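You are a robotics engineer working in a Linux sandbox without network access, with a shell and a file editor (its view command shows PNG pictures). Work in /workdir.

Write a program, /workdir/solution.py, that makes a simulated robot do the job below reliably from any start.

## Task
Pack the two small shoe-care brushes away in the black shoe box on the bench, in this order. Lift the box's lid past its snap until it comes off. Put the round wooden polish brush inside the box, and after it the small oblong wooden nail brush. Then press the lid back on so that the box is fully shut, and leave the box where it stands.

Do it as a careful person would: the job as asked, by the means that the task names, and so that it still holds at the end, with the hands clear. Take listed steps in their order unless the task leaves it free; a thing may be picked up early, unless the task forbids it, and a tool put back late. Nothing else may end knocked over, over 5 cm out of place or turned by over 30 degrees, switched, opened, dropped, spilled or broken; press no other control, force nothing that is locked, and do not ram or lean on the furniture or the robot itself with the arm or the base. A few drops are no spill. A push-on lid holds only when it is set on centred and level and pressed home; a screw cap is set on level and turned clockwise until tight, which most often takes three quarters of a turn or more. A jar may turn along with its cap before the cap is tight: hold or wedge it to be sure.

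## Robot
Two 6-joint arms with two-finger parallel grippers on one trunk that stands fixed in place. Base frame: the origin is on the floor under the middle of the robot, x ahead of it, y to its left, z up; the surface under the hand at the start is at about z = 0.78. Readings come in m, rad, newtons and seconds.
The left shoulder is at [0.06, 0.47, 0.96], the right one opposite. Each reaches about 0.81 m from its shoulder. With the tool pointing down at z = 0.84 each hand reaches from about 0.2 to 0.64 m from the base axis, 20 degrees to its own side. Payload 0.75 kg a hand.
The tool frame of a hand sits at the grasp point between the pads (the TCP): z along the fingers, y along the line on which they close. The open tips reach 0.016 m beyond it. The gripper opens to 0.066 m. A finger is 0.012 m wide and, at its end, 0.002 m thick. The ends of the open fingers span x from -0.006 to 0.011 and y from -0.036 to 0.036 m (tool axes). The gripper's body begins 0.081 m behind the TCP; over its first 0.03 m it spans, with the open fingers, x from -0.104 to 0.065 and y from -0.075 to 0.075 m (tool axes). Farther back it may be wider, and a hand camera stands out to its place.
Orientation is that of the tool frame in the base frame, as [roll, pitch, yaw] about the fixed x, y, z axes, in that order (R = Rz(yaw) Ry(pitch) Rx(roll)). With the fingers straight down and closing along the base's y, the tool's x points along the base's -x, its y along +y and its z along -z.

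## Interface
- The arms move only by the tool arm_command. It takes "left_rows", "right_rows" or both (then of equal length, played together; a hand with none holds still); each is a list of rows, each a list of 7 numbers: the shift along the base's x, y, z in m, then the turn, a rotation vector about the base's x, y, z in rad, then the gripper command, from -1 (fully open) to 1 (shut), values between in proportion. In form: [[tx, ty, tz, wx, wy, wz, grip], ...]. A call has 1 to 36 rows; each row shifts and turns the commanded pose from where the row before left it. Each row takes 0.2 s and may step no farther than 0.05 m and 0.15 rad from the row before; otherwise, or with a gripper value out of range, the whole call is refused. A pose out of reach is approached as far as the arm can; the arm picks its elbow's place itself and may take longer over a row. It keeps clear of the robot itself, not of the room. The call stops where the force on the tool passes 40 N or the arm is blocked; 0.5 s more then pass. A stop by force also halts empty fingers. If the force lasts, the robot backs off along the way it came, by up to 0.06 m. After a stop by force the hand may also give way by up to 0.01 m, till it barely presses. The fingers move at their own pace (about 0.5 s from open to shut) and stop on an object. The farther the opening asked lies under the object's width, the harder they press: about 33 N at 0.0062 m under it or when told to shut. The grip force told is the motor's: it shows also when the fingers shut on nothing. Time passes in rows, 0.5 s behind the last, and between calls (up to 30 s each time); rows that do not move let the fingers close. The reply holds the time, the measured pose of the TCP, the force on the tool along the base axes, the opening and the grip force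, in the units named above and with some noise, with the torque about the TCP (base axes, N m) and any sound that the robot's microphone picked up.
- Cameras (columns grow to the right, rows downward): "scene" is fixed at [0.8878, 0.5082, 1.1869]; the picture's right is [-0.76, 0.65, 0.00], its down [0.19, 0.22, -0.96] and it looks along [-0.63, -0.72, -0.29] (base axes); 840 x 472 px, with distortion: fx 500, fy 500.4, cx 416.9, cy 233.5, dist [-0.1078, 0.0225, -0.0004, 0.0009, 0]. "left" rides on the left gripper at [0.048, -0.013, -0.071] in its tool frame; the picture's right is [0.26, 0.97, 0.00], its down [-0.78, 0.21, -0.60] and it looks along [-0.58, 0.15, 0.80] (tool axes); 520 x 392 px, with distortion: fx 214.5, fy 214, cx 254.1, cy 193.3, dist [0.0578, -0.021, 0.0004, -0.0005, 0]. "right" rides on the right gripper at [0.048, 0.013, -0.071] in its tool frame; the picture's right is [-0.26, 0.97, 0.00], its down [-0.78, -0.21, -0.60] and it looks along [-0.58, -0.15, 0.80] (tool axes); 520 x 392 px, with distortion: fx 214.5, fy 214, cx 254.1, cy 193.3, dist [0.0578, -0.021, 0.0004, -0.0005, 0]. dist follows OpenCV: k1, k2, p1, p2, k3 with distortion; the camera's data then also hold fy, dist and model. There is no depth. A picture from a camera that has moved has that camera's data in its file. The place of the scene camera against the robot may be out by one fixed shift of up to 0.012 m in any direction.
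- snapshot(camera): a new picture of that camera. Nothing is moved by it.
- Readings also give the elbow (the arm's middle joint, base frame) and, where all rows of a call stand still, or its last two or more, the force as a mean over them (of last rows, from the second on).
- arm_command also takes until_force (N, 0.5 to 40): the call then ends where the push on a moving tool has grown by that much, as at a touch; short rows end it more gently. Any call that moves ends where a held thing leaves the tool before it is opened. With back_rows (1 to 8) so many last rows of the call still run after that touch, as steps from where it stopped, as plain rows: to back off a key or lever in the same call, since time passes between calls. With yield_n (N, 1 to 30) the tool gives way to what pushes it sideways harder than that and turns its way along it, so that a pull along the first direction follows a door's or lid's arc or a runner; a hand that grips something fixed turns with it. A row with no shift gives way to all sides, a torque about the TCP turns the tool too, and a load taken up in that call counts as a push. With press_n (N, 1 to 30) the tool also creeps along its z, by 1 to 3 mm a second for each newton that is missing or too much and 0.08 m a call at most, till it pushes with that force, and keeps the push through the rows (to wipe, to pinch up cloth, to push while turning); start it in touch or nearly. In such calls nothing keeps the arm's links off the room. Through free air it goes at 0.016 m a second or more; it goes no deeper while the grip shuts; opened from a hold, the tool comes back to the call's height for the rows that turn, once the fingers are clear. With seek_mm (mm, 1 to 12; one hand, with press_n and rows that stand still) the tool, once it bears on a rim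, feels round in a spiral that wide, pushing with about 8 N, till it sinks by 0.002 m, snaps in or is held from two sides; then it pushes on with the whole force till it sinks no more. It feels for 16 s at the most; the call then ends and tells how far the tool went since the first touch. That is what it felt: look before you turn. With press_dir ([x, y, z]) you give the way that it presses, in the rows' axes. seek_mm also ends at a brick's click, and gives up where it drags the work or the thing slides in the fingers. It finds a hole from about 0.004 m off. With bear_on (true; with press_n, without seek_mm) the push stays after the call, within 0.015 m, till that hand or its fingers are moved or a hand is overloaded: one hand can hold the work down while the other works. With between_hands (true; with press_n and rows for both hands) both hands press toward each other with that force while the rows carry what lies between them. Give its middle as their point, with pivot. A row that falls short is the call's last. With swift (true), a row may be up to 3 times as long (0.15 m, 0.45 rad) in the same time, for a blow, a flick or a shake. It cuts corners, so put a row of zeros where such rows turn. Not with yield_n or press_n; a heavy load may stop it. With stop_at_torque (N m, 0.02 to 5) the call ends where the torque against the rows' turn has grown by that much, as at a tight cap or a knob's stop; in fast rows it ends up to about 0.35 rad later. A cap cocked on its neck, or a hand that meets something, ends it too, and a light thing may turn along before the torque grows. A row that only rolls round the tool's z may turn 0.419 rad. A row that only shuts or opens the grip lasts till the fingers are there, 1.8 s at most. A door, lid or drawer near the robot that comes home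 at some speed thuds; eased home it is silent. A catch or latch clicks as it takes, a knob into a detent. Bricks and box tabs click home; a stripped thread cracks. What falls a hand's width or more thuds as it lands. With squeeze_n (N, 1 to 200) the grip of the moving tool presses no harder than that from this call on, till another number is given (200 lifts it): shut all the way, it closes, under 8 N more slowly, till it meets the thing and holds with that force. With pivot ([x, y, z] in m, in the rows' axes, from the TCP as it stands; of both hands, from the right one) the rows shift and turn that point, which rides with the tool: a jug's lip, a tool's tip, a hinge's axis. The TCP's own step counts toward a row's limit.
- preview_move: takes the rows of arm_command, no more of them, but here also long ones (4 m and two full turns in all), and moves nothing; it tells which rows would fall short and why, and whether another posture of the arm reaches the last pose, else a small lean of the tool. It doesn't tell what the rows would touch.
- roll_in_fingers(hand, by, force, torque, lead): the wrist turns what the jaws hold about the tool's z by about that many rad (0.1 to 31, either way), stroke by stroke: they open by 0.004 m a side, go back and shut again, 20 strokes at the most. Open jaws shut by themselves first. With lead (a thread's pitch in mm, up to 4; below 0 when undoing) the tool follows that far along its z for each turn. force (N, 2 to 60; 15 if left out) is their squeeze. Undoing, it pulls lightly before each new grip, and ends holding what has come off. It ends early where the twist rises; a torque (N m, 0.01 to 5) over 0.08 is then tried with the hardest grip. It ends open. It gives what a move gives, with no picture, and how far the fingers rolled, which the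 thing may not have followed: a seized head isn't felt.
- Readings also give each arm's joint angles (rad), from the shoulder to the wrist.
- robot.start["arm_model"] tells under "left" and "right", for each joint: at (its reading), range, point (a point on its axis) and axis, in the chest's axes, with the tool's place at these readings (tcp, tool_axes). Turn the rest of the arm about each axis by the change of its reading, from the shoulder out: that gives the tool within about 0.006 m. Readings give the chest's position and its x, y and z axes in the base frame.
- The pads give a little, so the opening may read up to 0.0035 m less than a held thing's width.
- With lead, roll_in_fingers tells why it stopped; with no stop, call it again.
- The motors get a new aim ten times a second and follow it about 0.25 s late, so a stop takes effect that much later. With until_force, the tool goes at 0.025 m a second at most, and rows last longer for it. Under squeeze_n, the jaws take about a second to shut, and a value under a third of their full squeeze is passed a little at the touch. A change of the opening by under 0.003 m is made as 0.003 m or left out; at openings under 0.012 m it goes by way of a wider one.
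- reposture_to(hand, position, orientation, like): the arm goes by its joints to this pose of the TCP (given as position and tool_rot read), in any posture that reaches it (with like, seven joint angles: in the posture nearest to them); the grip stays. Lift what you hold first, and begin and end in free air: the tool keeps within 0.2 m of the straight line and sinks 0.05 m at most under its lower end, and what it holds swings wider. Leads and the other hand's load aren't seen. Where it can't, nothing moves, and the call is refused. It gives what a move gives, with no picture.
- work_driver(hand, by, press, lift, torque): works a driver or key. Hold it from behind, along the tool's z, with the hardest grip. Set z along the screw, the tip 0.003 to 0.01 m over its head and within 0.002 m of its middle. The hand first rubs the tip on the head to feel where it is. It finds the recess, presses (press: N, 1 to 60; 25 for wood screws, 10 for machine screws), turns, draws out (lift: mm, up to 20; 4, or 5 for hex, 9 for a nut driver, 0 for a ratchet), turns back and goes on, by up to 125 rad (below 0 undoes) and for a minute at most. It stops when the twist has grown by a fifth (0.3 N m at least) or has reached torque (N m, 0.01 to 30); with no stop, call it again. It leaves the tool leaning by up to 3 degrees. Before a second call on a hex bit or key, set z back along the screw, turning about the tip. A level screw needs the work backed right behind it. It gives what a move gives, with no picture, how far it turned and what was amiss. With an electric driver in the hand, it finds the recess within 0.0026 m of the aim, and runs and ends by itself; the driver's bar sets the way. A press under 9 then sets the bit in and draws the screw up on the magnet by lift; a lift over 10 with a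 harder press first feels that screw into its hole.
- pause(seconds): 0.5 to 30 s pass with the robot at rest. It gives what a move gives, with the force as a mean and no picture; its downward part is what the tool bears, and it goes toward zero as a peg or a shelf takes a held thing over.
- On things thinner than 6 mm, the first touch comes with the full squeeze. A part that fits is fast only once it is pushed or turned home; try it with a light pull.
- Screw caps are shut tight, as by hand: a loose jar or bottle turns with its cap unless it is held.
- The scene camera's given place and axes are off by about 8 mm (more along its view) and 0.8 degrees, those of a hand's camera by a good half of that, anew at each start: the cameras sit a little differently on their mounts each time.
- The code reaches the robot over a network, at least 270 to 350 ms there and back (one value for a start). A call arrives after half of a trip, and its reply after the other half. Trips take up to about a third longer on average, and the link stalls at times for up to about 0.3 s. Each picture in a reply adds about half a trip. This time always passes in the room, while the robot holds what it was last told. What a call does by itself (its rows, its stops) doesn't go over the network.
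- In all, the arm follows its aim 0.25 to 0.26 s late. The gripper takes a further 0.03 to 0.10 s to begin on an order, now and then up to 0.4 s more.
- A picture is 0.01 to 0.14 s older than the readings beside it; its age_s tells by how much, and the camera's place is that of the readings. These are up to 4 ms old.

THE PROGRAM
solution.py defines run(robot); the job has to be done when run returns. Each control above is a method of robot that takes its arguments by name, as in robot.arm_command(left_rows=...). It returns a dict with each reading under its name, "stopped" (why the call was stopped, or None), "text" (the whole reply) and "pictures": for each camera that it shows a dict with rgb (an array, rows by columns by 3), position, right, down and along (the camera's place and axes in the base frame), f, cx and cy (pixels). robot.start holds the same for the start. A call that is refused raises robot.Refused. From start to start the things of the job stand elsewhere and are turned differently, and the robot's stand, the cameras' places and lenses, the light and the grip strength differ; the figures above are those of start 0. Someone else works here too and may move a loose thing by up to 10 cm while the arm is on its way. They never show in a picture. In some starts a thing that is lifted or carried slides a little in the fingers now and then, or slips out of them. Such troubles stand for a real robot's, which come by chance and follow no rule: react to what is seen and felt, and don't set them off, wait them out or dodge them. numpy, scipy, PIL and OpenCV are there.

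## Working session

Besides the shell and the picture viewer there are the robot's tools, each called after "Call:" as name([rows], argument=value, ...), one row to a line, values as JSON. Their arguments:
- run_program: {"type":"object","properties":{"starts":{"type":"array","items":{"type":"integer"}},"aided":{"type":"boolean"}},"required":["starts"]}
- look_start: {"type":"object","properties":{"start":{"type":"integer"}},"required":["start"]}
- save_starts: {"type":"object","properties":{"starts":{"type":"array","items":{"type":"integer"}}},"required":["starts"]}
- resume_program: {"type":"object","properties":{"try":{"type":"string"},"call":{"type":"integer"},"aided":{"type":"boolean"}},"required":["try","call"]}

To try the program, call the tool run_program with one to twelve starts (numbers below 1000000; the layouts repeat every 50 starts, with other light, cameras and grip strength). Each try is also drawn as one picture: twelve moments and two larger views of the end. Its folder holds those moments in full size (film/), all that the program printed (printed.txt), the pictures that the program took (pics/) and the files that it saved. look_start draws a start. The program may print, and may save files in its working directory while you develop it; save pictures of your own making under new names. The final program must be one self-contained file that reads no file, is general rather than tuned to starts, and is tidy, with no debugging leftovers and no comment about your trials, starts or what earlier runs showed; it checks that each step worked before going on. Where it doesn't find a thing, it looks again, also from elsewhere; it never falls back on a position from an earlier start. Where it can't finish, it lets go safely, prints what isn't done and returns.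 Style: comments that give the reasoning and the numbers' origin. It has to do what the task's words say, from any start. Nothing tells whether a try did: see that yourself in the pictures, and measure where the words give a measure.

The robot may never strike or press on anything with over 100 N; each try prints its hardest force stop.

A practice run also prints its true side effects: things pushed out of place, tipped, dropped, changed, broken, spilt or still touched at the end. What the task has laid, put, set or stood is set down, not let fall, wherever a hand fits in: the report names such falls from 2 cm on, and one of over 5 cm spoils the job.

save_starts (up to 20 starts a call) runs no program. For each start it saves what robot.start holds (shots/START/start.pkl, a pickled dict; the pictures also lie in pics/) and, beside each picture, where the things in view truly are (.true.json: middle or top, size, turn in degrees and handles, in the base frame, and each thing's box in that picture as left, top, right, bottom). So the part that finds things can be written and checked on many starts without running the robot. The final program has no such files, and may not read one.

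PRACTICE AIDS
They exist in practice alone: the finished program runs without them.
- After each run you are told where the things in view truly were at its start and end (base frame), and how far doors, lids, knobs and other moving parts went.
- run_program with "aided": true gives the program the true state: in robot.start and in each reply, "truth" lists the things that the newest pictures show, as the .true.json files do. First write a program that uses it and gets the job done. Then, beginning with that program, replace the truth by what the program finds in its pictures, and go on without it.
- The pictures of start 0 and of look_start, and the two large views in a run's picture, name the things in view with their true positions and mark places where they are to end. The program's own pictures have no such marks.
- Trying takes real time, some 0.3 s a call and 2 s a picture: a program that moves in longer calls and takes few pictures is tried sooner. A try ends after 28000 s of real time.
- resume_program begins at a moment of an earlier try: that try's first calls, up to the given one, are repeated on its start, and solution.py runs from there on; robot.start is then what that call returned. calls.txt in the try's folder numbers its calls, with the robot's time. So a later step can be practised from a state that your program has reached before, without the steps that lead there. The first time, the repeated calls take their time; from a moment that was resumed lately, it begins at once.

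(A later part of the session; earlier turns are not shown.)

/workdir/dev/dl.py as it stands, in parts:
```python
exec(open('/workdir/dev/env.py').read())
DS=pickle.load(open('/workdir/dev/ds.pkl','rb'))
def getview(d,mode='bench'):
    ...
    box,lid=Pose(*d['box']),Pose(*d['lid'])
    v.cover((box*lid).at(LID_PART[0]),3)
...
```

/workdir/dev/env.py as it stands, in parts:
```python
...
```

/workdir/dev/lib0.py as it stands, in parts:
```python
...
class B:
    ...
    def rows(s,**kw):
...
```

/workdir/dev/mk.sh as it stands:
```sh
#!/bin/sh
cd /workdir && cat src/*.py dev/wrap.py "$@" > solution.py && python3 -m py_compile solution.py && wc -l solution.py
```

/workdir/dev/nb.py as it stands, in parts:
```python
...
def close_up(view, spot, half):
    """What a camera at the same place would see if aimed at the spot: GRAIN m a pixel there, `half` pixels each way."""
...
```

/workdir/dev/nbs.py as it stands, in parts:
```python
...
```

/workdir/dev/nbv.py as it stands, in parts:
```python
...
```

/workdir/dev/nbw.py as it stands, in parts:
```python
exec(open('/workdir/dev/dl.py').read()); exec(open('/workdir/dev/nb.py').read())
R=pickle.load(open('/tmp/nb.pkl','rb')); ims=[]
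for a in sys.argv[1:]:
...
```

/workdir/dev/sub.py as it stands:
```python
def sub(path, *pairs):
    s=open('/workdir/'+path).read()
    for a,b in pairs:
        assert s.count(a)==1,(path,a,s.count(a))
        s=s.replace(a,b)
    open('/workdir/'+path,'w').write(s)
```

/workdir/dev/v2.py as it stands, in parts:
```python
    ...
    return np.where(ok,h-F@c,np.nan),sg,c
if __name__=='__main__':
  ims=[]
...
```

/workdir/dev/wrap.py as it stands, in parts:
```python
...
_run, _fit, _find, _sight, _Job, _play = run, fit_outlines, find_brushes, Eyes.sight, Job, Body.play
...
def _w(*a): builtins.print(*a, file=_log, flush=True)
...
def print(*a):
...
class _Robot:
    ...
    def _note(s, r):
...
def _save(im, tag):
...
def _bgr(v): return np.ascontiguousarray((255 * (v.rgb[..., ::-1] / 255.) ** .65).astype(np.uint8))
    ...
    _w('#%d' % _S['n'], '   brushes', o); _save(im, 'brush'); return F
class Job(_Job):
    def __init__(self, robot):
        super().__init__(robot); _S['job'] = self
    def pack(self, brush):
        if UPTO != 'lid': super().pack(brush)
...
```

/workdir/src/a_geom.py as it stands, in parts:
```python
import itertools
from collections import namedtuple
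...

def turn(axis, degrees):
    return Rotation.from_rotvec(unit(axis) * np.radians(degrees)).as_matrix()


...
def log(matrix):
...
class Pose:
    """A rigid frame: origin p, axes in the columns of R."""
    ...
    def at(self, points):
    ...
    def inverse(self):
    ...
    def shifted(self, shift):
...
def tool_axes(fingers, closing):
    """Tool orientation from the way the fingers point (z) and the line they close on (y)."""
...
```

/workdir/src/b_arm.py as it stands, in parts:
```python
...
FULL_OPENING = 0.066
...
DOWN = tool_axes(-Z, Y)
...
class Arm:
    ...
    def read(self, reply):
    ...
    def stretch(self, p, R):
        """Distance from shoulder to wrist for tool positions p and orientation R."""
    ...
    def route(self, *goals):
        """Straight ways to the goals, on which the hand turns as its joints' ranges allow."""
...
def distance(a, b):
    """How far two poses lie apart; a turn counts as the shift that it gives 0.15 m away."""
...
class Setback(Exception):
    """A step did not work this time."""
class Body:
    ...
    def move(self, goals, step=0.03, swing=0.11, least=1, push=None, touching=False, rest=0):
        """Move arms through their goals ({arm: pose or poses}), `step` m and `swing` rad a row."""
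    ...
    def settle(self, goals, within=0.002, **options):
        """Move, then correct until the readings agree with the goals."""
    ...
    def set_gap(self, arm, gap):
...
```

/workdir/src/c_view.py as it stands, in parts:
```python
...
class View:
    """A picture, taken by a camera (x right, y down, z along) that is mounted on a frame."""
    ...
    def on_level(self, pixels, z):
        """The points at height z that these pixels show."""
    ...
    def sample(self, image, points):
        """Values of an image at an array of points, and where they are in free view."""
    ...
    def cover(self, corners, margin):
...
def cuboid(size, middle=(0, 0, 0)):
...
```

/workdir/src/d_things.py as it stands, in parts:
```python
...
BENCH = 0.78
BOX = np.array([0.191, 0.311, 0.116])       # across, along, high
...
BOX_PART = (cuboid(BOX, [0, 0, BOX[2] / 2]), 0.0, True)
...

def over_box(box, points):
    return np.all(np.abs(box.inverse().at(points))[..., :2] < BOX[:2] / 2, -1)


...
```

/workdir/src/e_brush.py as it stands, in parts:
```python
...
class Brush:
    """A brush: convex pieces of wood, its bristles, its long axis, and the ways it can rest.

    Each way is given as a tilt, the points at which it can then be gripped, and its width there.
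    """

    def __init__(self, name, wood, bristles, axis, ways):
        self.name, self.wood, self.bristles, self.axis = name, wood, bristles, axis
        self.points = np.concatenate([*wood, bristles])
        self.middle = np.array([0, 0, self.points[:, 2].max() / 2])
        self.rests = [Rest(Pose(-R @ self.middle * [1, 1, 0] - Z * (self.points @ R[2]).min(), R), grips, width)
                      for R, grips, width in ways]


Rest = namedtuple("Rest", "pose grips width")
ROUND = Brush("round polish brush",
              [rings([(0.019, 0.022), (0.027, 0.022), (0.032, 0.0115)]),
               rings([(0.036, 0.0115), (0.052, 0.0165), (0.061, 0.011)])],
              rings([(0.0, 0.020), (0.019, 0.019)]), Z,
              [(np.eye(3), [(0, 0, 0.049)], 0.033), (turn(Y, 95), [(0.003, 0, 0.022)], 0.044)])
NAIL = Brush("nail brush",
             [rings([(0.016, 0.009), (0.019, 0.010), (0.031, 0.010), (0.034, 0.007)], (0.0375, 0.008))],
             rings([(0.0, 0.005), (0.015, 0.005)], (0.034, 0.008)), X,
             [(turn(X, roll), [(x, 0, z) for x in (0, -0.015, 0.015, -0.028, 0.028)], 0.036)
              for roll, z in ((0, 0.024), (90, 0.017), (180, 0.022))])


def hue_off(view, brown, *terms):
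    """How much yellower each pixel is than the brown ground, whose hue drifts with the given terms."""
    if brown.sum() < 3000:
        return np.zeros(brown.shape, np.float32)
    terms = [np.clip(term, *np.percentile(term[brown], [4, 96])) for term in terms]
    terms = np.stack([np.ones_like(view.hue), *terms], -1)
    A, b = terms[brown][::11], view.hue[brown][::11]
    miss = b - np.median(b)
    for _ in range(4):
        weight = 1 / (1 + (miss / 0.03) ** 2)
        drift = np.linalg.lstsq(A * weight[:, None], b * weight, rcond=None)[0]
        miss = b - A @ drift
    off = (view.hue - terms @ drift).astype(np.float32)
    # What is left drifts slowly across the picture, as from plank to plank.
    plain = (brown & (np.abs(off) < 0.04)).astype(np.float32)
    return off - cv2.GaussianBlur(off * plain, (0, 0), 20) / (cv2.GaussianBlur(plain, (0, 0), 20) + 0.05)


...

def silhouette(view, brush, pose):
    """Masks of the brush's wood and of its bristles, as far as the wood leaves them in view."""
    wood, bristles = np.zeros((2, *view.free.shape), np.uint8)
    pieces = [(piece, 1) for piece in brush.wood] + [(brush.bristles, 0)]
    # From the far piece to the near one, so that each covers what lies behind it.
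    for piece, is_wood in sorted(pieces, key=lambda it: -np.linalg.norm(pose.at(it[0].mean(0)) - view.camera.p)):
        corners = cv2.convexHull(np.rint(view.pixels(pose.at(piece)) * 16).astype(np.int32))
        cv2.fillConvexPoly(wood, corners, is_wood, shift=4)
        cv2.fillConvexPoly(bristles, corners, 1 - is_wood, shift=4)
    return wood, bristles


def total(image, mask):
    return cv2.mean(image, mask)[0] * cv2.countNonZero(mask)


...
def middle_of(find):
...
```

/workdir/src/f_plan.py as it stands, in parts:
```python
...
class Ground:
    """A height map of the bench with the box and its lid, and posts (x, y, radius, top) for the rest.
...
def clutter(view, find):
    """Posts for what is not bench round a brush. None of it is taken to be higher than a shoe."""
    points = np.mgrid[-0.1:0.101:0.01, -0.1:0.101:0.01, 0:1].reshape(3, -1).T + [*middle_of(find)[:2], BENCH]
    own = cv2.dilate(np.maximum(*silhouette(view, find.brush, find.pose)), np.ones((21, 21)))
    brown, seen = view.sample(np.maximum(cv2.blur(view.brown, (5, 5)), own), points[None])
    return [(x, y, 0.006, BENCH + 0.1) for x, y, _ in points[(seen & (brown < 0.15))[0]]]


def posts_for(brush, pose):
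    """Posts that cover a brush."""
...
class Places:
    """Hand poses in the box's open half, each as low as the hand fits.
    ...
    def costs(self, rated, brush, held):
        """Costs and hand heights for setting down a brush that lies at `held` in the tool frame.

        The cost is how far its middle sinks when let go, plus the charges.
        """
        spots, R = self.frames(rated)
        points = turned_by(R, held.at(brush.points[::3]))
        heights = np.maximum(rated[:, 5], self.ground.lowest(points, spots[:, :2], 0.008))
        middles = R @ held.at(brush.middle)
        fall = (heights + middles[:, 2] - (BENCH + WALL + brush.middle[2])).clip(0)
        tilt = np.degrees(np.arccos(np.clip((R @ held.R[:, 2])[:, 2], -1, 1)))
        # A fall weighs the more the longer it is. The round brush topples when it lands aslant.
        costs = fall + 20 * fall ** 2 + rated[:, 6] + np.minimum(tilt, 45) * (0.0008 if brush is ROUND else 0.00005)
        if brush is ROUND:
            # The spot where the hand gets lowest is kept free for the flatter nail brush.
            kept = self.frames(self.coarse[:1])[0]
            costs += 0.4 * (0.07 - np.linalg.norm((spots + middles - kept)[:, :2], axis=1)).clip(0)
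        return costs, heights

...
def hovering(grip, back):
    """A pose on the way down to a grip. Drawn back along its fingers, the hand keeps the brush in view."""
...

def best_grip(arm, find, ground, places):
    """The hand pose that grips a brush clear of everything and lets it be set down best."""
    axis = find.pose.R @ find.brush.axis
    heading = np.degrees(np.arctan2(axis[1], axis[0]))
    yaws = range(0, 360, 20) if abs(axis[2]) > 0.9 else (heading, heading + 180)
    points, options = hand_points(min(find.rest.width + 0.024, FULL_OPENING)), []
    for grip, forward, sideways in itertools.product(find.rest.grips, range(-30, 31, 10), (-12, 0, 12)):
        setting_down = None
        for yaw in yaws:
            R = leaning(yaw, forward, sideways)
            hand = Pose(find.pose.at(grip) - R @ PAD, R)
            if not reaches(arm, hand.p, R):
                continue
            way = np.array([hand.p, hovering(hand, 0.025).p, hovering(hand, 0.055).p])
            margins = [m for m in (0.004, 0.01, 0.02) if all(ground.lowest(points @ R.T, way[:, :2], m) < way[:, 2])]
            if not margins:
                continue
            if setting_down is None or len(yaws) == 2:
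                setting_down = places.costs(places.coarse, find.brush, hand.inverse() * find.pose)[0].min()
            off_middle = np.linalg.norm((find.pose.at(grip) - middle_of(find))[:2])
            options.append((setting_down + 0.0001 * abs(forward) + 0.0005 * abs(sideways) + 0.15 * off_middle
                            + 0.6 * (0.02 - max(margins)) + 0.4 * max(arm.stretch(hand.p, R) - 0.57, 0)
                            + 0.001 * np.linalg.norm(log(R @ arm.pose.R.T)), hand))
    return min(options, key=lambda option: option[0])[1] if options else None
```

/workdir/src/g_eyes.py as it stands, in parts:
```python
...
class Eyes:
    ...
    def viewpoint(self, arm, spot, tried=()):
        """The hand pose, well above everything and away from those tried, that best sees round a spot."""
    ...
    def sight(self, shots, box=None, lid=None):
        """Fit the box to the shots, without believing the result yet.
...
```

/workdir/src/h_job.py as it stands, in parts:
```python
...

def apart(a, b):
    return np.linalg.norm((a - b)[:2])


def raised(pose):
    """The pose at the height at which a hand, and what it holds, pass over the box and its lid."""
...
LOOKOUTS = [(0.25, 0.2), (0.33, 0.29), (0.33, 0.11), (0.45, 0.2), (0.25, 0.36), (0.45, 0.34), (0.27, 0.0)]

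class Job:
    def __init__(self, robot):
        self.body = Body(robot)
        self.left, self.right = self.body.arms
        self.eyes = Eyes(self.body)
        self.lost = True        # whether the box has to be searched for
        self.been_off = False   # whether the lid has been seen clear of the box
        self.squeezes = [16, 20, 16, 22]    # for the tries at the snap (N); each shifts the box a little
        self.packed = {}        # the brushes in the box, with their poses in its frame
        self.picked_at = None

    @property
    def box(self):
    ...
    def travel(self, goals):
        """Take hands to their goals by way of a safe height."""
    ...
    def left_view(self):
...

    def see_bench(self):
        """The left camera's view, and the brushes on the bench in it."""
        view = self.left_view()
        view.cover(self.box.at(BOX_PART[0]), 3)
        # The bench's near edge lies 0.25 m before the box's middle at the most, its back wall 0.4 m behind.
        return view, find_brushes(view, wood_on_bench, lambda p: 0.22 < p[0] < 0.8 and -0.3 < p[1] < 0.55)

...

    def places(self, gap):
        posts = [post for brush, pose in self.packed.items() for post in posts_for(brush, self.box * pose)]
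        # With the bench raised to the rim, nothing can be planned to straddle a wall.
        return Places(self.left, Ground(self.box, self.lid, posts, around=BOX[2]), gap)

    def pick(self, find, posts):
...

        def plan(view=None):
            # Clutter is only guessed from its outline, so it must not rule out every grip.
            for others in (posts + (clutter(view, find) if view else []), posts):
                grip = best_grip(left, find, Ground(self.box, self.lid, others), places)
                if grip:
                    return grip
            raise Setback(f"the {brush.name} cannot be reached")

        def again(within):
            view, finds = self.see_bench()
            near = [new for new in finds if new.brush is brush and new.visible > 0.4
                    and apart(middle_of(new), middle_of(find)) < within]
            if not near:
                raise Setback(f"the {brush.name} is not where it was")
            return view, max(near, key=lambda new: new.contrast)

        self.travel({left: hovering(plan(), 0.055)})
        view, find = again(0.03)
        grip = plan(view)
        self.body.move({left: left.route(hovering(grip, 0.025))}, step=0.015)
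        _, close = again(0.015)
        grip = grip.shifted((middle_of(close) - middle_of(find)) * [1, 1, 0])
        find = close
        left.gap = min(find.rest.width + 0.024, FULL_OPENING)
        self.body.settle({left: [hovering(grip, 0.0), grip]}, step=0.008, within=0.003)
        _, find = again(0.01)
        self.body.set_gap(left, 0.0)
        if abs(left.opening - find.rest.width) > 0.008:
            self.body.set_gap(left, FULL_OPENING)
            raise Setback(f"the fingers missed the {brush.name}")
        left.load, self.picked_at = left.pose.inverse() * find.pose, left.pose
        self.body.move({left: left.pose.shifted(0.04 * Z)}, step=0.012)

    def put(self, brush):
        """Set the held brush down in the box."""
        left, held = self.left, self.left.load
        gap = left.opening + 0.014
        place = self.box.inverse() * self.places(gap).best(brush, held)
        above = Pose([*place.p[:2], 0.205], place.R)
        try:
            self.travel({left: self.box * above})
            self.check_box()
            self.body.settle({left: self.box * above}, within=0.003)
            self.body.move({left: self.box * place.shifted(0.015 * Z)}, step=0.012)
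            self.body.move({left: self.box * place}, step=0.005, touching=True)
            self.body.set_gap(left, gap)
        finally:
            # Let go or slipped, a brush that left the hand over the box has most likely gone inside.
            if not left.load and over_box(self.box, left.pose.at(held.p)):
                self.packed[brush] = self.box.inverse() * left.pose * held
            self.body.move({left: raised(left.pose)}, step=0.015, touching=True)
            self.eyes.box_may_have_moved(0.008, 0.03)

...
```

View /workdir/dev/o.png

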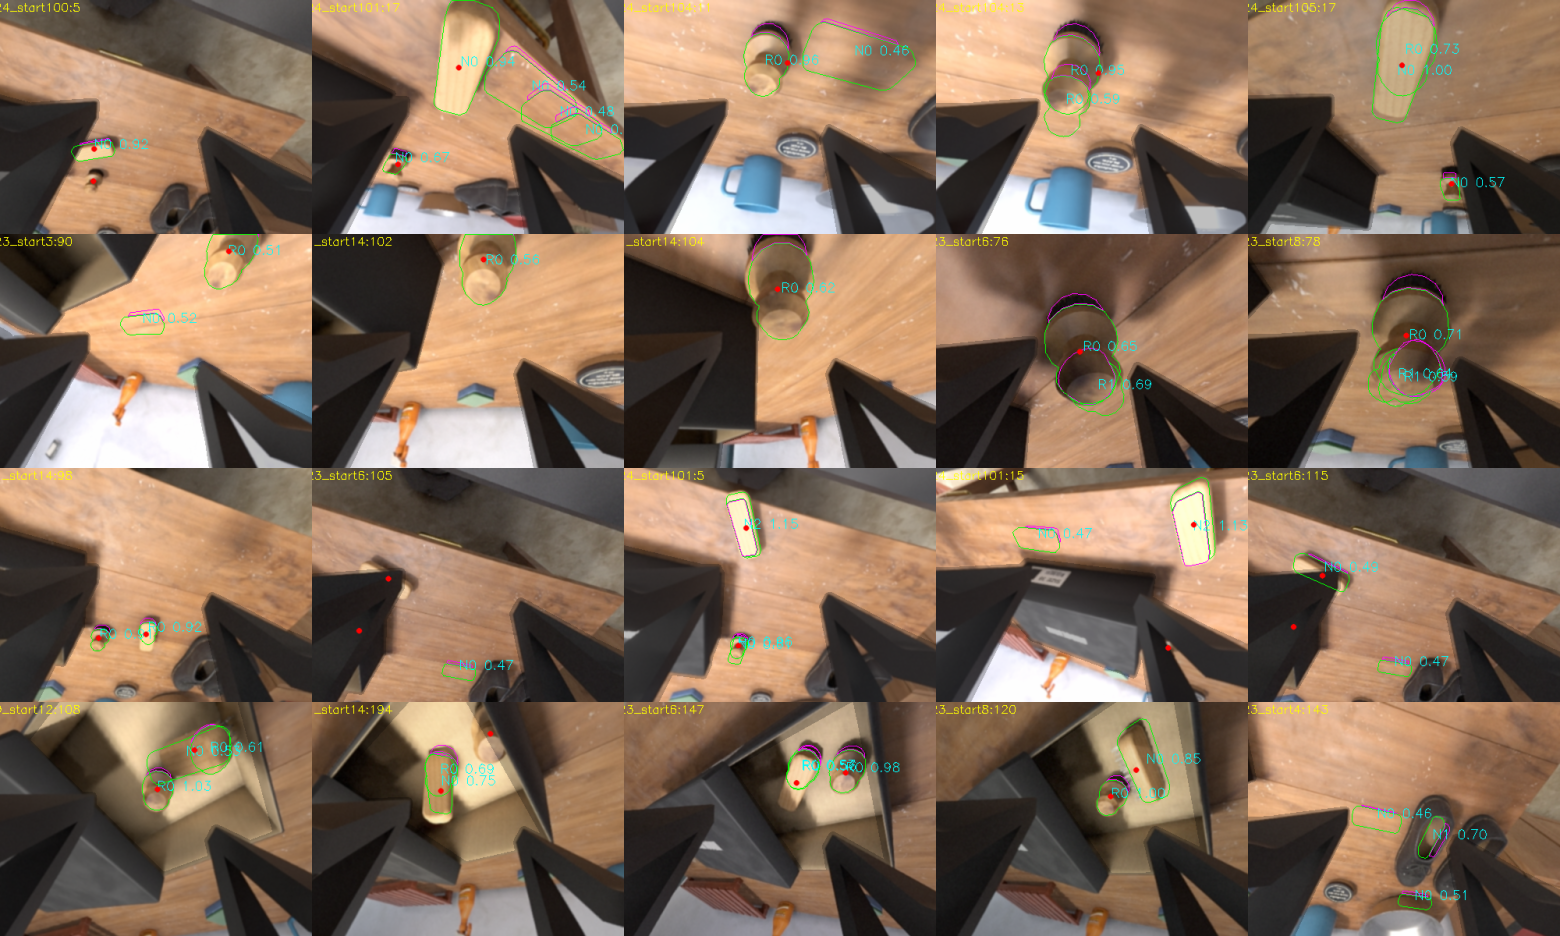

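```bash
cd /workdir && cp -r src old/src023 && cat > /tmp/ed.py <<'E'
from sub import sub
s=open('/workdir/src/e_brush.py').read()
head=s[:s.index('def hue_off')]
sil=s[s.index('def silhouette'):s.index('def total(')]
new=head+'''# What a brush is matched as: its kind, how it rests, and its heading in steps of 20 degrees.
SHAPES = [(brush, rest, yaw) for brush in (ROUND, NAIL) for rest in brush.rests for yaw in range(0, rest.period, 20)]
UPRIGHT = [shape for shape in SHAPES if shape[1] is shape[0].rests[0]]
GRAIN = 0.002       # m a pixel in a close-up


class Find(namedtuple("Find", "score brush rest yaw spot")):
    """A match at the spot (x, y). Brushes in full view score 0.65 to 1.2; shadows and shoes stay under 0.6."""

    @property
    def pose(self):
        return Pose([*self.spot, BENCH], turn(Z, self.yaw)) * self.rest.pose

    @property
    def middle(self):
        return self.pose.at(self.brush.middle)

    def visible(self, view):
        return view.sample(view.brown, self.pose.at(self.brush.points)[None])[1].mean()


'''+sil+'''def close_up(view, point, half):
    """What the camera would show if aimed at the point: GRAIN m a pixel there, `half` pixels each way."""
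    camera = Pose(view.camera.p, tool_axes(point - view.camera.p, view.camera.R[:, 1]))
    f = np.linalg.norm(point - camera.p) / GRAIN
    v, u = np.mgrid[-half:half + 1, -half:half + 1] / f
    rgb, seen = view.sample(view.rgb, camera.at(np.dstack([u, v, np.ones_like(u)])))
    close = View(dict(rgb=rgb, f=f, cx=half, cy=half), camera)
    close.free = seen.astype(np.uint8)
    return close


def slopes(image):
    """Gradients as complex numbers. Squared, they are the same whichever side of an edge is lighter."""
    return (cv2.Sobel(image, cv2.CV_32F, 1, 0) + 1j * cv2.Sobel(image, cv2.CV_32F, 0, 1)) / 8


def cues(view, in_box):
    """Maps of edges (two), of what is neither wood nor ground, of wood's tint, and of bristles."""
    red, green, blue = np.moveaxis(view.rgb, -1, 0)
    light, saturation = np.log(red + green + 20), 1 - blue / (red + 5)
    # Wood whose red is overexposed comes out pale, and of any hue.
    glaring = red > 240
    brown = np.clip((red - blue - 6) / np.where(glaring, 15, 0.15 * red + 8) - 0.6, 0, 1)
    ground = (brown == 1) & (view.free > 0)
    if ground.sum() < 300:
        return np.zeros((5, *red.shape), np.float32)
    # The brushes' wood is yellower than the bench, and redder than the card, by about 0.08 in hue.
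    off = (view.hue - np.median(view.hue[ground])) * (-1 if in_box else 1)
    foreign = np.maximum(1 - brown, np.clip(np.abs(off) / 0.1 - 2.5, 0, 1) * ~glaring)
    tint = np.clip(off / 0.06, 0, 1) * (1 - foreign)
    dark = np.clip((np.median(light[ground]) - light - 0.45) / 0.6, 0, 1)
    # Less their blurred copy, the pictures lose the soft edges of shadows. Each slope is given
    # in units of what the bench's grain makes.
    edges = [slopes(image - 0.8 * cv2.GaussianBlur(image, (0, 0), 3)) * gain
             for image, gain in ((light, 80), (view.hue, 200 * brown), (saturation, 200))]
    edge = sum(e * e for e in edges) / (sum(np.abs(e) ** 2 for e in edges) + 1)
    return np.float32([edge.real, edge.imag, foreign, tint, 2 * np.maximum(dark, foreign) - 1]) * view.free


def template(view, find):
    """Weights for the maps of `cues` where a brush would show, and their upper left corner."""
    masks = silhouette(view, find.brush, find.pose)
    x, y, width, height = cv2.boundingRect(masks[0] | masks[1])
    x, y = max(x - 5, 0), max(y - 5, 0)
    wood, bristles = (cv2.GaussianBlur(np.float32(mask[y:y + height + 10, x:x + width + 10]), (0, 0), 0.8)
                      for mask in masks)
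    own = wood + bristles
    around = cv2.dilate(own, np.ones((9, 9))) - cv2.dilate(own, np.ones((3, 3)))
    outer, inner = slopes(own), slopes(bristles)
    edge = np.where(np.abs(outer) > np.abs(inner), outer, inner) ** 2
    edge, bristles = edge / np.abs(edge).sum(), bristles / (bristles.sum() + 0.1 * wood.sum())
    wood, around = wood / wood.sum(), around / around.sum()
    # The outline counts most, since it is the same in any light.
    return np.float32([edge.real, edge.imag, -0.4 * (wood + around), 0.35 * (wood - around),
                       0.15 * (bristles - bristles.sum() * wood)]), x, y


def match(view, in_box, spot, shapes, reach):
    """The shape that fits best within `reach` m of the spot, as measured across the line of sight."""
    reach = int(reach / GRAIN)
    view = close_up(view, [*spot, BENCH + 0.02], reach + 33)
    maps, finds = cues(view, in_box), []
    for shape in shapes:
        find = Find(0, *shape, spot)
        weights, x, y = template(view, find)
        left, top = max(x - reach, 0), max(y - reach, 0)
        window = maps[:, top:y + weights.shape[1] + reach, left:x + weights.shape[2] + reach]
        scores = sum(cv2.matchTemplate(*pair, cv2.TM_CCORR) for pair in zip(window, weights))
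        _, score, _, (u, v) = cv2.minMaxLoc(scores)
        found = view.on_level(view.pixels(find.middle) + [u + left - x, v + top - y], find.middle[2])
        # A brush stands on its bristles unless another pose fits clearly better.
        finds.append(Find(score - 0.15 * (find.rest is not find.brush.rests[0]), *shape, found[0, :2]))
    return max(finds, key=lambda find: find.score)


def follow(view, in_box, find, reach):
    """Match a brush anew near where it was found, ever more finely."""
    for step in (8, 3, 1.5):
        find = match(view, in_box, find.spot, [(find.brush, find.rest, find.yaw + k * step) for k in (0, -1, 1)], reach)
        reach = 0.008
    return find


def find_brushes(view, in_box, allowed):
    """Search the view tile by tile for brushes, at the points for which `allowed` holds."""
    view = copy.copy(view)
    pixels = np.mgrid[20:view.free.shape[1]:48, 28:view.free.shape[0]:48].reshape(2, -1).T
    ground = cv2.dilate(view.free & (view.brown > 0.5), np.ones((21, 21)))[pixels[:, 1], pixels[:, 0]]
    points = view.on_level(pixels[ground > 0], BENCH + 0.02)
    ranges = np.linalg.norm(points - view.camera.p, axis=1)
    tiles = [k for k, point in enumerate(points) if ranges[k] < 0.6 and allowed(point, 0.04)]
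    rough, finds = {}, []
    for _ in range(4 if tiles else 0):
        # Half a tile is 0.12 rad wide. A toppled brush still looks enough like an upright one.
        rough = {k: rough.get(k) or match(view, in_box, points[k, :2], UPRIGHT, 0.12 * ranges[k]) for k in tiles}
        find = max(rough.values(), key=lambda find: find.score)
        if find.score < 0.35:
            break
        find = follow(view, in_box, match(view, in_box, find.spot, SHAPES, 0.03), 0.008)
        if find.score > 0.55 and allowed(find.middle, 0):
            finds.append(find)
        view.free = view.free & ~cv2.dilate(np.maximum(*silhouette(view, find.brush, find.pose)), np.ones((5, 5)))
        rough = {k: other for k, other in rough.items() if apart(other.spot, find.spot) > 0.08}
    return finds
'''
open('/workdir/src/e_brush.py','w').write(new)
sub('src/e_brush.py',
('''    Each way is given as a tilt, the points at which it can then be gripped, and its width there.
''','''    Each way is given as a tilt, the points at which it can then be gripped, its width there, and
    the turn (degrees) after which it looks the same again.
'''),
('''Rest(Pose(-R @ self.middle * [1, 1, 0] - Z * (self.points @ R[2]).min(), R), grips, width)
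                      for R, grips, width in ways]''','''Rest(Pose(-R @ self.middle * [1, 1, 0] - Z * (self.points @ R[2]).min(), R), *rest)
                      for R, *rest in ways]
        # For trying its fit among other things: some of its points, and more along its sides.
        self.probes = np.r_[self.points[::3], self.points[::7] * [0.35, 1, 1]]'''),
('"pose grips width"','"pose grips width period"'),
('[(0, 0, 0.049)], 0.033)','[(0, 0, 0.049)], 0.033, 1)'),
('[(0.003, 0, 0.022)], 0.044)','[(0.003, 0, 0.022)], 0.044, 360)'),
('''0.028)], 0.036)
              for roll, z in ((0, 0.024), (90, 0.017), (180, 0.022))])


''','''0.028)], 0.036, period)
              for roll, z, period in ((0, 0.024, 180), (90, 0.017, 360), (180, 0.022, 180))])
'''))
sub('src/a_geom.py',('import itertools','import copy\nimport itertools'),
('def turn(axis','''def apart(a, b):
    return np.linalg.norm(a[:2] - b[:2])


def turn(axis'''))
sub('src/h_job.py',('''def apart(a, b):
    return np.linalg.norm((a - b)[:2])


''',''))
sub('src/d_things.py',('''def over_box(box, points):
    return np.all(np.abs(box.inverse().at(points))[..., :2] < BOX[:2] / 2, -1)''','''def over_box(box, points, margin=0.0):
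    return np.all(np.abs(box.inverse().at(points))[..., :2] < BOX[:2] / 2 + margin, -1)'''))
sub('src/f_plan.py',('brush.points[::3]','brush.probes'),('[*middle_of(find)[:2], BENCH]','[*find.spot, BENCH]'),
('np.linalg.norm((find.pose.at(grip) - middle_of(find))[:2])','apart(find.pose.at(grip), find.spot)'))
E
cd dev; PYTHONPATH=. python3 /tmp/ed.py; cd ..
cat > dev/nbe.py <<'E'
exec(open('/workdir/dev/dl.py').read())
cv2.setNumThreads(1)
import multiprocessing as mp
def inbox_view(d):
    v,box=getview(d); return any(t['inbox'] for t in d['truth'].values()) and over_box(box,v.on_level([[290,130]],BENCH+.03)[0])
def one(i):
    d=DS[i]; mode='box' if inbox_view(d) else 'bench'; v,box=getview(d,mode); t0=time.time()
    if mode=='box': F=find_brushes(v,True,lambda p,m:over_box(box,p,m))
    else: F=find_brushes(v,False,lambda p,m:0.22-m<p[0]<0.8+m and -0.3-m<p[1]<0.55+m)
    t0=time.time()-t0; rows=[]
    for f in F:
        key='R' if f.brush is ROUND else 'N'; ds={kk:apart(t['p'],f.spot) for kk,t in d['truth'].items()}; k=[r is f.rest for r in f.brush.rests].index(True)
        kk=min(ds,key=ds.get) if ds else None
        lab='T' if ds.get(key,1)<0.025 and (k==0)==(d['truth'][key]['tilt']<30) else 'O' if kk and ds[kk]<0.05 else 'F'
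        rows.append(dict(i=i,mode=mode,s=f.score,spot=np.r_[f.spot,BENCH+.02],yaw=f.yaw,terms=np.zeros(1),key=key,k=k,lab=lab,err=ds.get(key,1),dist=np.linalg.norm(f.middle-v.camera.p),vis=f.visible(v)))
    want=[]; rng=np.random.default_rng(i)
    for key,t in d['truth'].items():
        b=ROUND if key=='R' else NAIL
        if t['inbox']!=(mode=='box'): continue
        f=Find(0,b,b.rests[0],t['yaw'],t['p'][:2]); w=dict(i=i,mode=mode,key=key,vis=f.visible(v),dist=np.linalg.norm(t['p']-v.camera.p))
        if mode=='bench' and w['dist']<.2 and w['vis']>.3 and t['tilt']<20:
            g=follow(v,False,f,.03); w['track']=(g.score,g.visible(v),apart(g.spot,f.spot)); w['gone']=[]
            for a in rng.uniform(0,6.3,4):
                h=f._replace(spot=f.spot+.1*np.array([np.cos(a),np.sin(a)]))
                if h.visible(v)>.6 and all(apart(h.spot,o['p'])>.08 for o in d['truth'].values()):
                    g=follow(v,False,h,.03); w['gone'].append((g.score,g.visible(v)))
        want.append(w)
    return rows,want,t0
if __name__=='__main__':
    exec(sys.argv[2] if len(sys.argv)>2 else '')
    with mp.Pool(2) as p: R=p.map(one,range(0,len(DS),int(sys.argv[1])),4)
    pickle.dump(R,open('/tmp/nb.pkl','wb')); print('time',np.mean([r[2] for r in R]))
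E
sed -i '/terms 5%/d' dev/nbs.py; cat >> dev/nbs.py <<'E'
for key in 'RN':
    W=[w for _,want,_ in R for w in want if w['key']==key and 'track' in w]
    print(key,'track',len(W),' '.join('%.2f/v%.2f/%.0fmm:%d'%(*w['track'][:2],1000*w['track'][2],w['i']) for w in sorted(W,key=lambda w:w['track'][0])[:7]))
    print('  gone',' '.join('%.2f/v%.2f:%d'%g for g in sorted([(*g,w['i']) for w in W for g in w['gone']],reverse=True)[:8]))
E
sed -i "s/; exec(open('\/workdir\/dev\/nb.py').read())//" dev/nbv.py dev/nbw.py
export OMP_NUM_THREADS=1 OPENBLAS_NUM_THREADS=1; python3 dev/nbe.py 1 && python3 dev/nbs.py
```

```text
time 2.442441654736617
bench R n 143 median 0.94 miss [101, 110, 277, 278, 309] conf []
  low  0.58:28 0.65:29 0.67:219 0.68:176 0.69:251 0.70:30 0.70:286 0.70:116
  false 
bench N n 123 median 1.12 miss [26, 57, 183, 188] conf []
  low  0.75:178 0.80:318 0.84:261 0.89:244 0.90:77 0.90:278 0.91:140 0.92:73
  false 0.64:145/0 0.63:155/0 0.62:163/0 0.62:121/0 0.62:152/0 0.61:166/0 0.60:272/0 0.58:302/0
box R n 25 median 1.02 miss [] conf []
  low  0.85:143 0.86:170 0.88:159 0.96:142 0.97:78 0.99:141 0.99:245 0.99:198
  false 
box N n 15 median 0.82 miss [10, 62, 198, 262] conf []
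  low  0.66:161 0.67:171 0.71:160 0.77:78 0.80:199 0.80:200 0.81:96 0.82:159
  false 
R track 68 0.46/v0.78/3mm:16 0.47/v0.55/6mm:121 0.56/v0.51/2mm:82 0.58/v0.86/5mm:28 0.58/v0.80/5mm:2 0.66/v0.68/7mm:219 0.67/v0.95/5mm:29
  gone 0.60/v1.00:298 0.55/v1.00:115 0.53/v1.00:103 0.50/v1.00:133 0.50/v1.00:275 0.49/v1.00:112 0.48/v1.00:132 0.48/v1.00:104
N track 65 0.38/v0.50/4mm:267 0.44/v0.50/6mm:266 0.47/v0.50/7mm:223 0.51/v0.50/7mm:230 0.53/v0.50/5mm:226 0.55/v0.50/5mm:233 0.56/v0.50/5mm:222
  gone 0.62/v1.00:326 0.59/v1.00:326 0.57/v1.00:334 0.55/v1.00:8 0.55/v1.00:277 0.52/v1.00:310 0.50/v1.00:302 0.49/v0.80:139
```

```bash
cd /workdir && cat > /tmp/ed.py <<'E'
from sub import sub
s=open('/workdir/src/h_job.py').read()
a=s.index('    def see_bench(self):'); b=s.index('    def places(self, gap):')
s=s[:a]+'''    def bench_view(self):
        view = self.left_view()
        view.cover(self.box.at(BOX_PART[0]), 3)
        return view

    def see_in_box(self, brush):
        """Whether the brush shows in the box; its pose is noted."""
        before = len(self.packed) - (brush in self.packed)
        x, y, _ = self.packed[brush].at(brush.middle) if brush in self.packed else 0.08 * Y
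        spot, tried = self.box.at([np.clip(x, -0.07, 0.07), np.clip(y, 0.02, 0.13), 0.03]), []
        for _ in range(3):
            tried.append(self.eyes.viewpoint(self.left, spot, tried))
            self.travel({self.left: tried[-1]})
            view = self.left_view()
            view.free &= view.mask(self.box.at(cuboid([*BOX[:2] - 0.016, 0], BOX[2] * Z)), 1)
            finds = find_brushes(view, True, lambda point, margin: over_box(self.box, point, margin))
            own = [find for find in finds if find.brush is brush]
            if own:
                self.packed[brush] = self.box.inverse() * own[0].pose
            # Leaning on a wall or on the other one, a brush may be taken for the wrong kind.
            if own or len(finds) > before > 0:
                return True
        return False

    def search(self, brush):
        """Look for a brush on the bench, going close to whatever may be it.

        Returns the find and posts for the other brush, or None.
        """
        hints, lookouts, examined, others = [], list(LOOKOUTS), [], []
        while hints or lookouts:
            if hints:
                examined.append(hints.pop(0))
                self.travel({self.left: self.eyes.viewpoint(self.left, examined[-1])})
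            else:
                self.travel({self.left: Pose([*lookouts.pop(0), 1.04], DOWN)})
            view = self.bench_view()
            finds = find_brushes(view, False, on_bench)
            others += [find for find in finds if find.score > 0.66]
            for find in sorted(finds, key=lambda find: (find.brush is brush, find.score), reverse=True):
                sure = (find.score > 0.66 and find.visible(view) > 0.75
                        and np.linalg.norm(find.middle - view.camera.p) < 0.33)
                if sure and find.brush is brush:
                    return find, [post for other in others if apart(other.spot, find.spot) > 0.035
                                  for post in posts_for(other.brush, other.pose)]
                if not sure and all(apart(find.spot, other) > 0.03 for other in examined + hints):
                    hints.insert(0 if find.brush is brush else len(hints), find.middle)
        return None

'''+s[b:]
a=s.index('        def plan(view=None):'); b=s.index('    def put(self, brush):')
s=s[:a]+'''        def plan(view=None):
            # Clutter is only guessed from its outline, so it must not rule out every grip.
            for others in (posts + (clutter(view, find) if view else []), posts):
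                best = best_grip(left, find, Ground(self.box, self.lid, others), places, self.failed_grips)
                if best:
                    return best
            raise Setback(f"the {brush.name} cannot be reached")

        def again(within):
            view = self.bench_view()
            new = follow(view, False, find, 0.025)
            if new.score < 0.57 * max(new.visible(view), 0.5) or apart(new.spot, find.spot) > within:
                self.failed_grips.append(grip)
                raise Setback(f"the {brush.name} is not where it was")
            return view, new

        grip = plan()
        self.travel({left: hovering(grip, 0.055)})
        view, find = again(0.03)
        grip = plan(view)
        self.body.move({left: left.route(hovering(grip, 0.025))}, step=0.015)
        _, close = again(0.015)
        grip, find = grip.shifted(close.middle - find.middle), close
        left.gap = min(find.rest.width + 0.024, FULL_OPENING)
        self.body.settle({left: [hovering(grip, 0.0), grip]}, step=0.008, within=0.003)
        _, find = again(0.01)
        self.body.set_gap(left, 0.0)
        if abs(left.opening - find.rest.width) > 0.008:
            self.body.set_gap(left, FULL_OPENING)
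            self.failed_grips.append(grip)
            raise Setback(f"the fingers missed the {brush.name}")
        left.load, self.picked_at = left.pose.inverse() * find.pose, left.pose
        self.body.move({left: left.pose.shifted(0.04 * Z)}, step=0.012)

'''+s[b:]
open('/workdir/src/h_job.py','w').write(s)
sub('src/h_job.py',('        self.picked_at = None\n','        self.picked_at = None\n        self.failed_grips = []\n'),
('''

class Job:''','''

def on_bench(point, margin):
    """Whether a point lies on the part of the bench that the left hand can get near."""
    return 0.22 - margin < point[0] < 0.8 + margin and -0.3 - margin < point[1] < 0.55 + margin


class Job:'''))
sub('src/f_plan.py',('def best_grip(arm, find, ground, places):','def best_grip(arm, find, ground, places, failed):'),
('''                            + 0.001 * np.linalg.norm(log(R @ arm.pose.R.T)), hand))''','''                            + 0.001 * np.linalg.norm(log(R @ arm.pose.R.T))
                            + 0.02 * sum(distance(hand, other) < 0.04 for other in failed), hand))'''),
('range(-30, 31, 10), (-12, 0, 12)','range(-50, 31, 10), (-12, 0, 12)'))
w=open('/workdir/dev/wrap.py').read()
a=w.index('def find_brushes(view'); b=w.index('class Job(_Job)')
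w=w[:a]+'''def _note(view, F, tag):
    im = _bgr(view); o = ''
    for f in F:
        for m, c in zip(silhouette(view, f.brush, f.pose), ((0, 255, 0), (255, 0, 255))): cv2.drawContours(im, cv2.findContours(m.copy(), 0, 1)[0], -1, c, 1)
        o += ' %s%d %s y%.0f s%.2f v%.2f' % (f.brush.name[:4], [r is f.rest for r in f.brush.rests].index(True), np.round(f.spot * 1000), f.yaw, f.score, f.visible(view))
    _w('#%d' % _S['n'], '   brushes' + tag, o); _save(im, 'brush')
def find_brushes(view, *a, **k):
    F = _find(view, *a, **k); _note(view, F, ''); return F
_follow = follow
def follow(view, in_box, find, reach):
    f = _follow(view, in_box, find, reach)
    if reach > 0.01: _note(view, [f], '~')
    return f
_best = Places.best
def _b(self, brush, held):
    p = _best(self, brush, held); b = p * held
    _w('#%d' % _S['n'], '   place hand', np.round(p.p * 1000), 'brush', np.round(b.at(brush.middle) * 1000), 'tilt %.0f' % np.degrees(np.arccos(b.R[2, 2])), 'stretch %.3f' % self.arm.stretch(p.p, p.R)); return p
Places.best = _b
'''+w[b:]
open('/workdir/dev/wrap.py','w').write(w)
E
cd dev; PYTHONPATH=. python3 /tmp/ed.py; cd ..; grep -n "middle_of\|see_bench" src/*.py dev/p2.py; cat dev/p2.py
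```

```text
exec(open('/workdir/dev/env.py').read())
def desc(h):
    z=h.R[:,2]; return '%s lean%2.0f'%(np.round(h.p,3),np.degrees(np.arccos(-z[2])))
def guided(y0):
    th=np.degrees(np.arcsin(.033/(y0+.1555))); R=turn(X,th)
    return Pose(np.array([0,y0,.116])-R@[0,.1595,-.018],R)
lid=guided(float(sys.argv[1]))
for i in [int(a) for a in sys.argv[2:]]:
    T={t['name']:t for c in ['scene','left','right'] for t in json.load(open(f'shots/{i}/pics/000_{c}.true.json'))['things']}
    arm=Arm('left',pickle.load(open(f'shots/{i}/start.pkl','rb'))); b=T['shoe box']; box=Pose([*b['centre'][:2],BENCH])
    F={B:Find(B,B.rests[0],Pose([*T[B.name]['centre'][:2],BENCH],turn(Z,T[B.name]['yaw'])),1,1) for B in (ROUND,NAIL)}
    posts=posts_for(NAIL,F[NAIL].pose); t=time.time()
    for B in (ROUND,NAIL):
        g=Ground(box,lid,posts); P=Places(arm,Ground(box,lid,posts,BOX[2]),.048); t1=time.time(); h=best_grip(arm,F[B],g,P)
        if h is None: print(i,B.name,'NONE'); continue
        held=h.inverse()*F[B].pose; pl=P.best(B,held); bp=pl*held
        print(i,np.round(box.p[:2],2),B.name[:5],'grip',desc(h),'off %.3f'%np.linalg.norm((h.at(PAD)-F[B].pose.p)[:2]),'place',desc(box.inverse()*pl),'fall %.3f gap %.3f tilt %.0f'%(bp.at(B.middle)[2]-.783-B.middle[2],bp.at(B.points)[:,2].min()-.783,np.degrees(np.arccos(min(1,bp.R[2,2])))),'%.1f %.1fs'%(t1-t,time.time()-t1)); t=time.time()
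        posts=posts_for(B,Pose([*bp.p[:2],.783]))
```

```bash
cd /workdir && sed -i "s/Find(B,B.rests\[0\],Pose(\[\*T\[B.name\]\['centre'\]\[:2\],BENCH\],turn(Z,T\[B.name\]\['yaw'\])),1,1)/Find(1,B,B.rests[0],T[B.name]['yaw'],np.array(T[B.name]['centre'][:2]))/; s/best_grip(arm,F\[B\],g,P)/best_grip(arm,F[B],g,P,[])/" dev/p2.py && export OMP_NUM_THREADS=1 OPENBLAS_NUM_THREADS=1; (python3 dev/p2.py 0.0295 0 1 3 6 8 > /tmp/p_a & python3 dev/p2.py 0.0295 13 14 17 19 4 > /tmp/p_b; wait); cat /tmp/p_a /tmp/p_b
```

```text
0 [ 0.51 -0.1 ] round grip [0.569 0.143 0.836] lean12 off 0.000 place [-0.063  0.077  0.073] lean16 fall 0.015 gap 0.013 tilt 4 0.5 0.9s
0 [ 0.51 -0.1 ] nail  grip [0.461 0.162 0.812] lean50 off 0.028 place [-0.018  0.109  0.07 ] lean14 fall 0.020 gap -0.001 tilt 38 0.7 1.5s
1 [ 0.46 -0.05] round grip [0.542 0.161 0.837] lean10 off 0.000 place [-0.027  0.06   0.066] lean12 fall 0.006 gap 0.006 tilt 2 1.1 1.1s
1 [ 0.46 -0.05] nail  grip [0.296 0.157 0.812] lean10 off 0.028 place [0.017 0.123 0.038] lean13 fall 0.004 gap 0.002 tilt 9 1.4 4.4s
3 [ 0.46 -0.1 ] round grip [0.605 0.107 0.834] lean23 off 0.000 place [0.045 0.109 0.062] lean20 fall 0.005 gap 0.000 tilt 17 0.8 0.4s
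3 [ 0.46 -0.1 ] nail  grip [0.4   0.267 0.809] lean20 off 0.028 place [-0.022  0.116  0.053] lean 5 fall 0.011 gap -0.000 tilt 18 0.9 5.7s
6 [ 0.51 -0.1 ] round grip [0.573 0.166 0.836] lean12 off 0.000 place [-0.059  0.078  0.072] lean15 fall 0.013 gap 0.012 tilt 4 1.0 1.7s
6 [ 0.51 -0.1 ] nail  grip [0.378 0.102 0.812] lean50 off 0.028 place [-0.013  0.11   0.071] lean16 fall 0.021 gap -0.001 tilt 40 0.8 2.4s
8 [ 0.46 -0.1 ] round grip [0.576 0.151 0.835] lean16 off 0.000 place [0.034 0.109 0.06 ] lean17 fall 0.002 gap -0.000 tilt 6 1.0 1.1s
8 [ 0.46 -0.1 ] nail  grip [0.376 0.171 0.809] lean20 off 0.028 place [-0.027  0.116  0.052] lean 3 fall 0.010 gap -0.000 tilt 17 0.8 5.6s
13 [ 0.46 -0.15] round grip [0.506 0.221 0.837] lean20 off 0.000 place [-0.033  0.109  0.074] lean16 fall 0.014 gap 0.013 tilt 4 0.5 0.9s
13 [ 0.46 -0.15] nail  grip [0.538 0.139 0.808] lean30 off 0.028 place [0.006 0.089 0.085] lean25 fall 0.032 gap 0.007 tilt 52 0.8 2.6s
14 [ 0.51 -0.15] round grip [0.604 0.059 0.837] lean40 off 0.000 place [-0.035  0.109  0.09 ] lean28 fall 0.030 gap 0.027 tilt 12 0.7 0.5s
14 [ 0.51 -0.15] nail  grip [0.542 0.164 0.812] lean50 off 0.028 place [-0.053  0.082  0.09 ] lean26 fall 0.037 gap 0.009 tilt 72 0.8 2.9s
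17 [ 0.51 -0.1 ] round grip [0.633 0.17  0.834] lean23 off 0.000 place [0.011 0.11  0.068] lean21 fall 0.010 gap 0.007 tilt 12 0.6 0.6s
17 [ 0.51 -0.1 ] nail  grip [0.5   0.222 0.812] lean40 off 0.028 place [-0.035  0.104  0.078] lean19 fall 0.025 gap -0.000 tilt 58 0.7 3.9s
19 [ 0.46 -0.15] round grip [0.565 0.051 0.837] lean30 off 0.000 place [-0.022  0.108  0.072] lean16 fall 0.013 gap 0.009 tilt 16 0.8 0.6s
19 [ 0.46 -0.15] nail  grip [0.336 0.114 0.811] lean51 off 0.028 place [-0.049  0.071  0.076] lean21 fall 0.025 gap 0.003 tilt 42 0.7 1.7s
4 [ 0.46 -0.05] round grip [0.647 0.196 0.837] lean20 off 0.000 place [-0.015  0.057  0.064] lean16 fall 0.004 gap 0.003 tilt 4 1.9 0.8s
4 [ 0.46 -0.05] nail  grip [0.44  0.272 0.811] lean 0 off 0.015 place [0.033 0.117 0.038] lean 7 fall 0.003 gap 0.000 tilt 7 1.2 5.2s
```

```bash
cd /workdir; sh dev/mk.sh
```

```text
1776 solution.py
```

Call:
run_program(starts=[3,6,8,9,10,11], aided=true)

```text
start 3: the program ran to its end; ended at 264 s after 135 calls; force stops 0; side effects: none; picture: runs/025_start3/film.png
truly, at the start (base frame, m): shoe box middle [0.46, -0.1, 0.838], turned -90.0 degrees; round polish brush middle [0.607, 0.101, 0.811], turned -43.0 degrees; nail brush middle [0.378, 0.241, 0.797], turned -130.0 degrees; box lid middle [0.46, -0.1, 0.882], turned -90.0 degrees
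truly, at the end (base frame, m): shoe box middle [0.464, -0.089, 0.838], turned -90.0 degrees; box lid middle [0.464, -0.089, 0.882], turned -90.0 degrees
truly, parts that move: left bench drawer slides from 0 (shut) to 320 (open) mm: 0 at the start, 0 to 0 on the way, 0 at the end
#135 Done.

start 6: the program ran to its end; ended at 397 s after 172 calls; force stops 0; side effects: sole brush was dropped, not set down; nail brush was let fall 16 cm into its place; picture: runs/025_start6/film.png
truly, at the start (base frame, m): shoe box middle [0.51, -0.1, 0.838], turned -90.0 degrees; round polish brush middle [0.575, 0.17, 0.811], turned 170.0 degrees; nail brush middle [0.367, 0.073, 0.797], turned 69.0 degrees; box lid middle [0.51, -0.1, 0.882], turned -90.0 degrees
truly, at the end (base frame, m): shoe box middle [0.513, -0.102, 0.838], turned -89.0 degrees; nail brush middle [0.355, 0.266, 0.797], turned -153.0 degrees; box lid middle [0.513, -0.236, 0.885], turned -89.0 degrees; left bench drawer middle [0.498, 0.15, 0.672], slid to 0.0 (shut 0.0, open 0.32); black school shoe middle [0.66, 0.388, 0.822], turned -89.0 degrees; crumb of dried mud middle [0.556, -0.847, 0.787], turned 30.0 degrees
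truly, parts that move: right bench drawer slides from 0 (shut) to 320 (open) mm: 0 at the start, 0 to 0 on the way, 0 at the end; left bench drawer slides from 0 (shut) to 320 (open) mm: 0 at the start, 0 to 0 on the way, 0 at the end
#71 Setback: the round polish brush is not where it was
#104 Setback: the nail brush is not where it was
#117 Setback: stopped in row 4 (left hand): the held thing left the tool
#132 Setback: stopped in row 5 (left hand): the held thing left the tool
#146 Setback: stopped in row 7 (left hand): the held thing left the tool
#154 Setback: the nail brush is not where it was
#160 Setback: the nail brush is not where it was
#171 Setback: the nail brush is not where it was
#172 Not done: put the nail brush in; press the lid back on

start 8: the program ran to its end; ended at 274 s after 144 calls; force stops 0; side effects: nail brush was let fall 2 cm into its place; picture: runs/025_start8/film.png
truly, at the start (base frame, m): shoe box middle [0.46, -0.1, 0.838], turned -90.0 degrees; round polish brush middle [0.575, 0.146, 0.811], turned 146.0 degrees; nail brush middle [0.344, 0.159, 0.797], turned -160.0 degrees; box lid middle [0.46, -0.1, 0.882], turned -90.0 degrees
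truly, at the end (base frame, m): shoe box middle [0.467, -0.091, 0.838], turned -91.0 degrees; box lid middle [0.467, -0.091, 0.882], turned -91.0 degrees
#71 Setback: the round polish brush is not where it was
#144 Done.

start 9: the program ran to its end; ended at 242 s after 143 calls; force stops 0; side effects: none; picture: runs/025_start9/film.png
truly, at the start (base frame, m): shoe box middle [0.46, -0.05, 0.838], turned -90.0 degrees; round polish brush middle [0.517, 0.193, 0.811], turned -172.0 degrees; nail brush middle [0.358, 0.251, 0.797], turned -81.0 degrees; box lid middle [0.46, -0.05, 0.882], turned -90.0 degrees
truly, at the end (base frame, m): shoe box middle [0.463, -0.039, 0.838], turned -90.0 degrees; round polish brush middle [0.517, 0.193, 0.811], turned -172.0 degrees; nail brush middle [0.358, 0.251, 0.797], turned -81.0 degrees; box lid middle [0.426, -0.256, 0.868], turned -102.0 degrees; black school shoe middle [0.611, 0.437, 0.822], turned -89.0 degrees
#43 Setback: stopped in row 4 (right hand): the held thing left the tool
#87 Setback: the lid is not seen on the box
#98 Setback: the shoe box was not found
#109 Setback: the shoe box was not found
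#120 Setback: the shoe box was not found
#131 Setback: the shoe box was not found
#142 Setback: the shoe box was not found
#143 Not done: take the lid off; put the round polish brush in; put the nail brush in; press the lid back on

start 10: the program ran to its end; ended at 322 s after 158 calls; force stops 0; side effects: none; picture: runs/025_start10/film.png
truly, at the start (base frame, m): shoe box middle [0.46, -0.1, 0.838], turned -90.0 degrees; round polish brush middle [0.568, 0.212, 0.811], turned 108.0 degrees; nail brush middle [0.496, 0.119, 0.797], turned 1.0 degrees; box lid middle [0.46, -0.1, 0.882], turned -90.0 degrees
truly, at the end (base frame, m): shoe box middle [0.46, -0.094, 0.838], turned -90.0 degrees; box lid middle [0.46, -0.094, 0.882], turned -90.0 degrees
truly, parts that move: left bench drawer slides from 0 (shut) to 320 (open) mm: 0 at the start, 0 to 0 on the way, 0 at the end
#70 Setback: the round polish brush is not where it was
#154 Setback: the lid is not loose between the fingers
#158 Done.

start 11: the program ran to its end; ended at 276 s after 141 calls; force stops 0; side effects: none; picture: runs/025_start11/film.png
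truly, at the start (base frame, m): shoe box middle [0.46, -0.1, 0.838], turned -90.0 degrees; round polish brush middle [0.589, 0.212, 0.811], turned -110.0 degrees; nail brush middle [0.435, 0.273, 0.797], turned 89.0 degrees; box lid middle [0.46, -0.1, 0.882], turned -90.0 degrees
truly, at the end (base frame, m): shoe box middle [0.46, -0.093, 0.838], turned -90.0 degrees; box lid middle [0.46, -0.093, 0.882], turned -90.0 degrees
truly, parts that move: left bench drawer slides from 0 (shut) to 320 (open) mm: 0 at the start, 0 to 0 on the way, 0 at the end
#141 Done.
```

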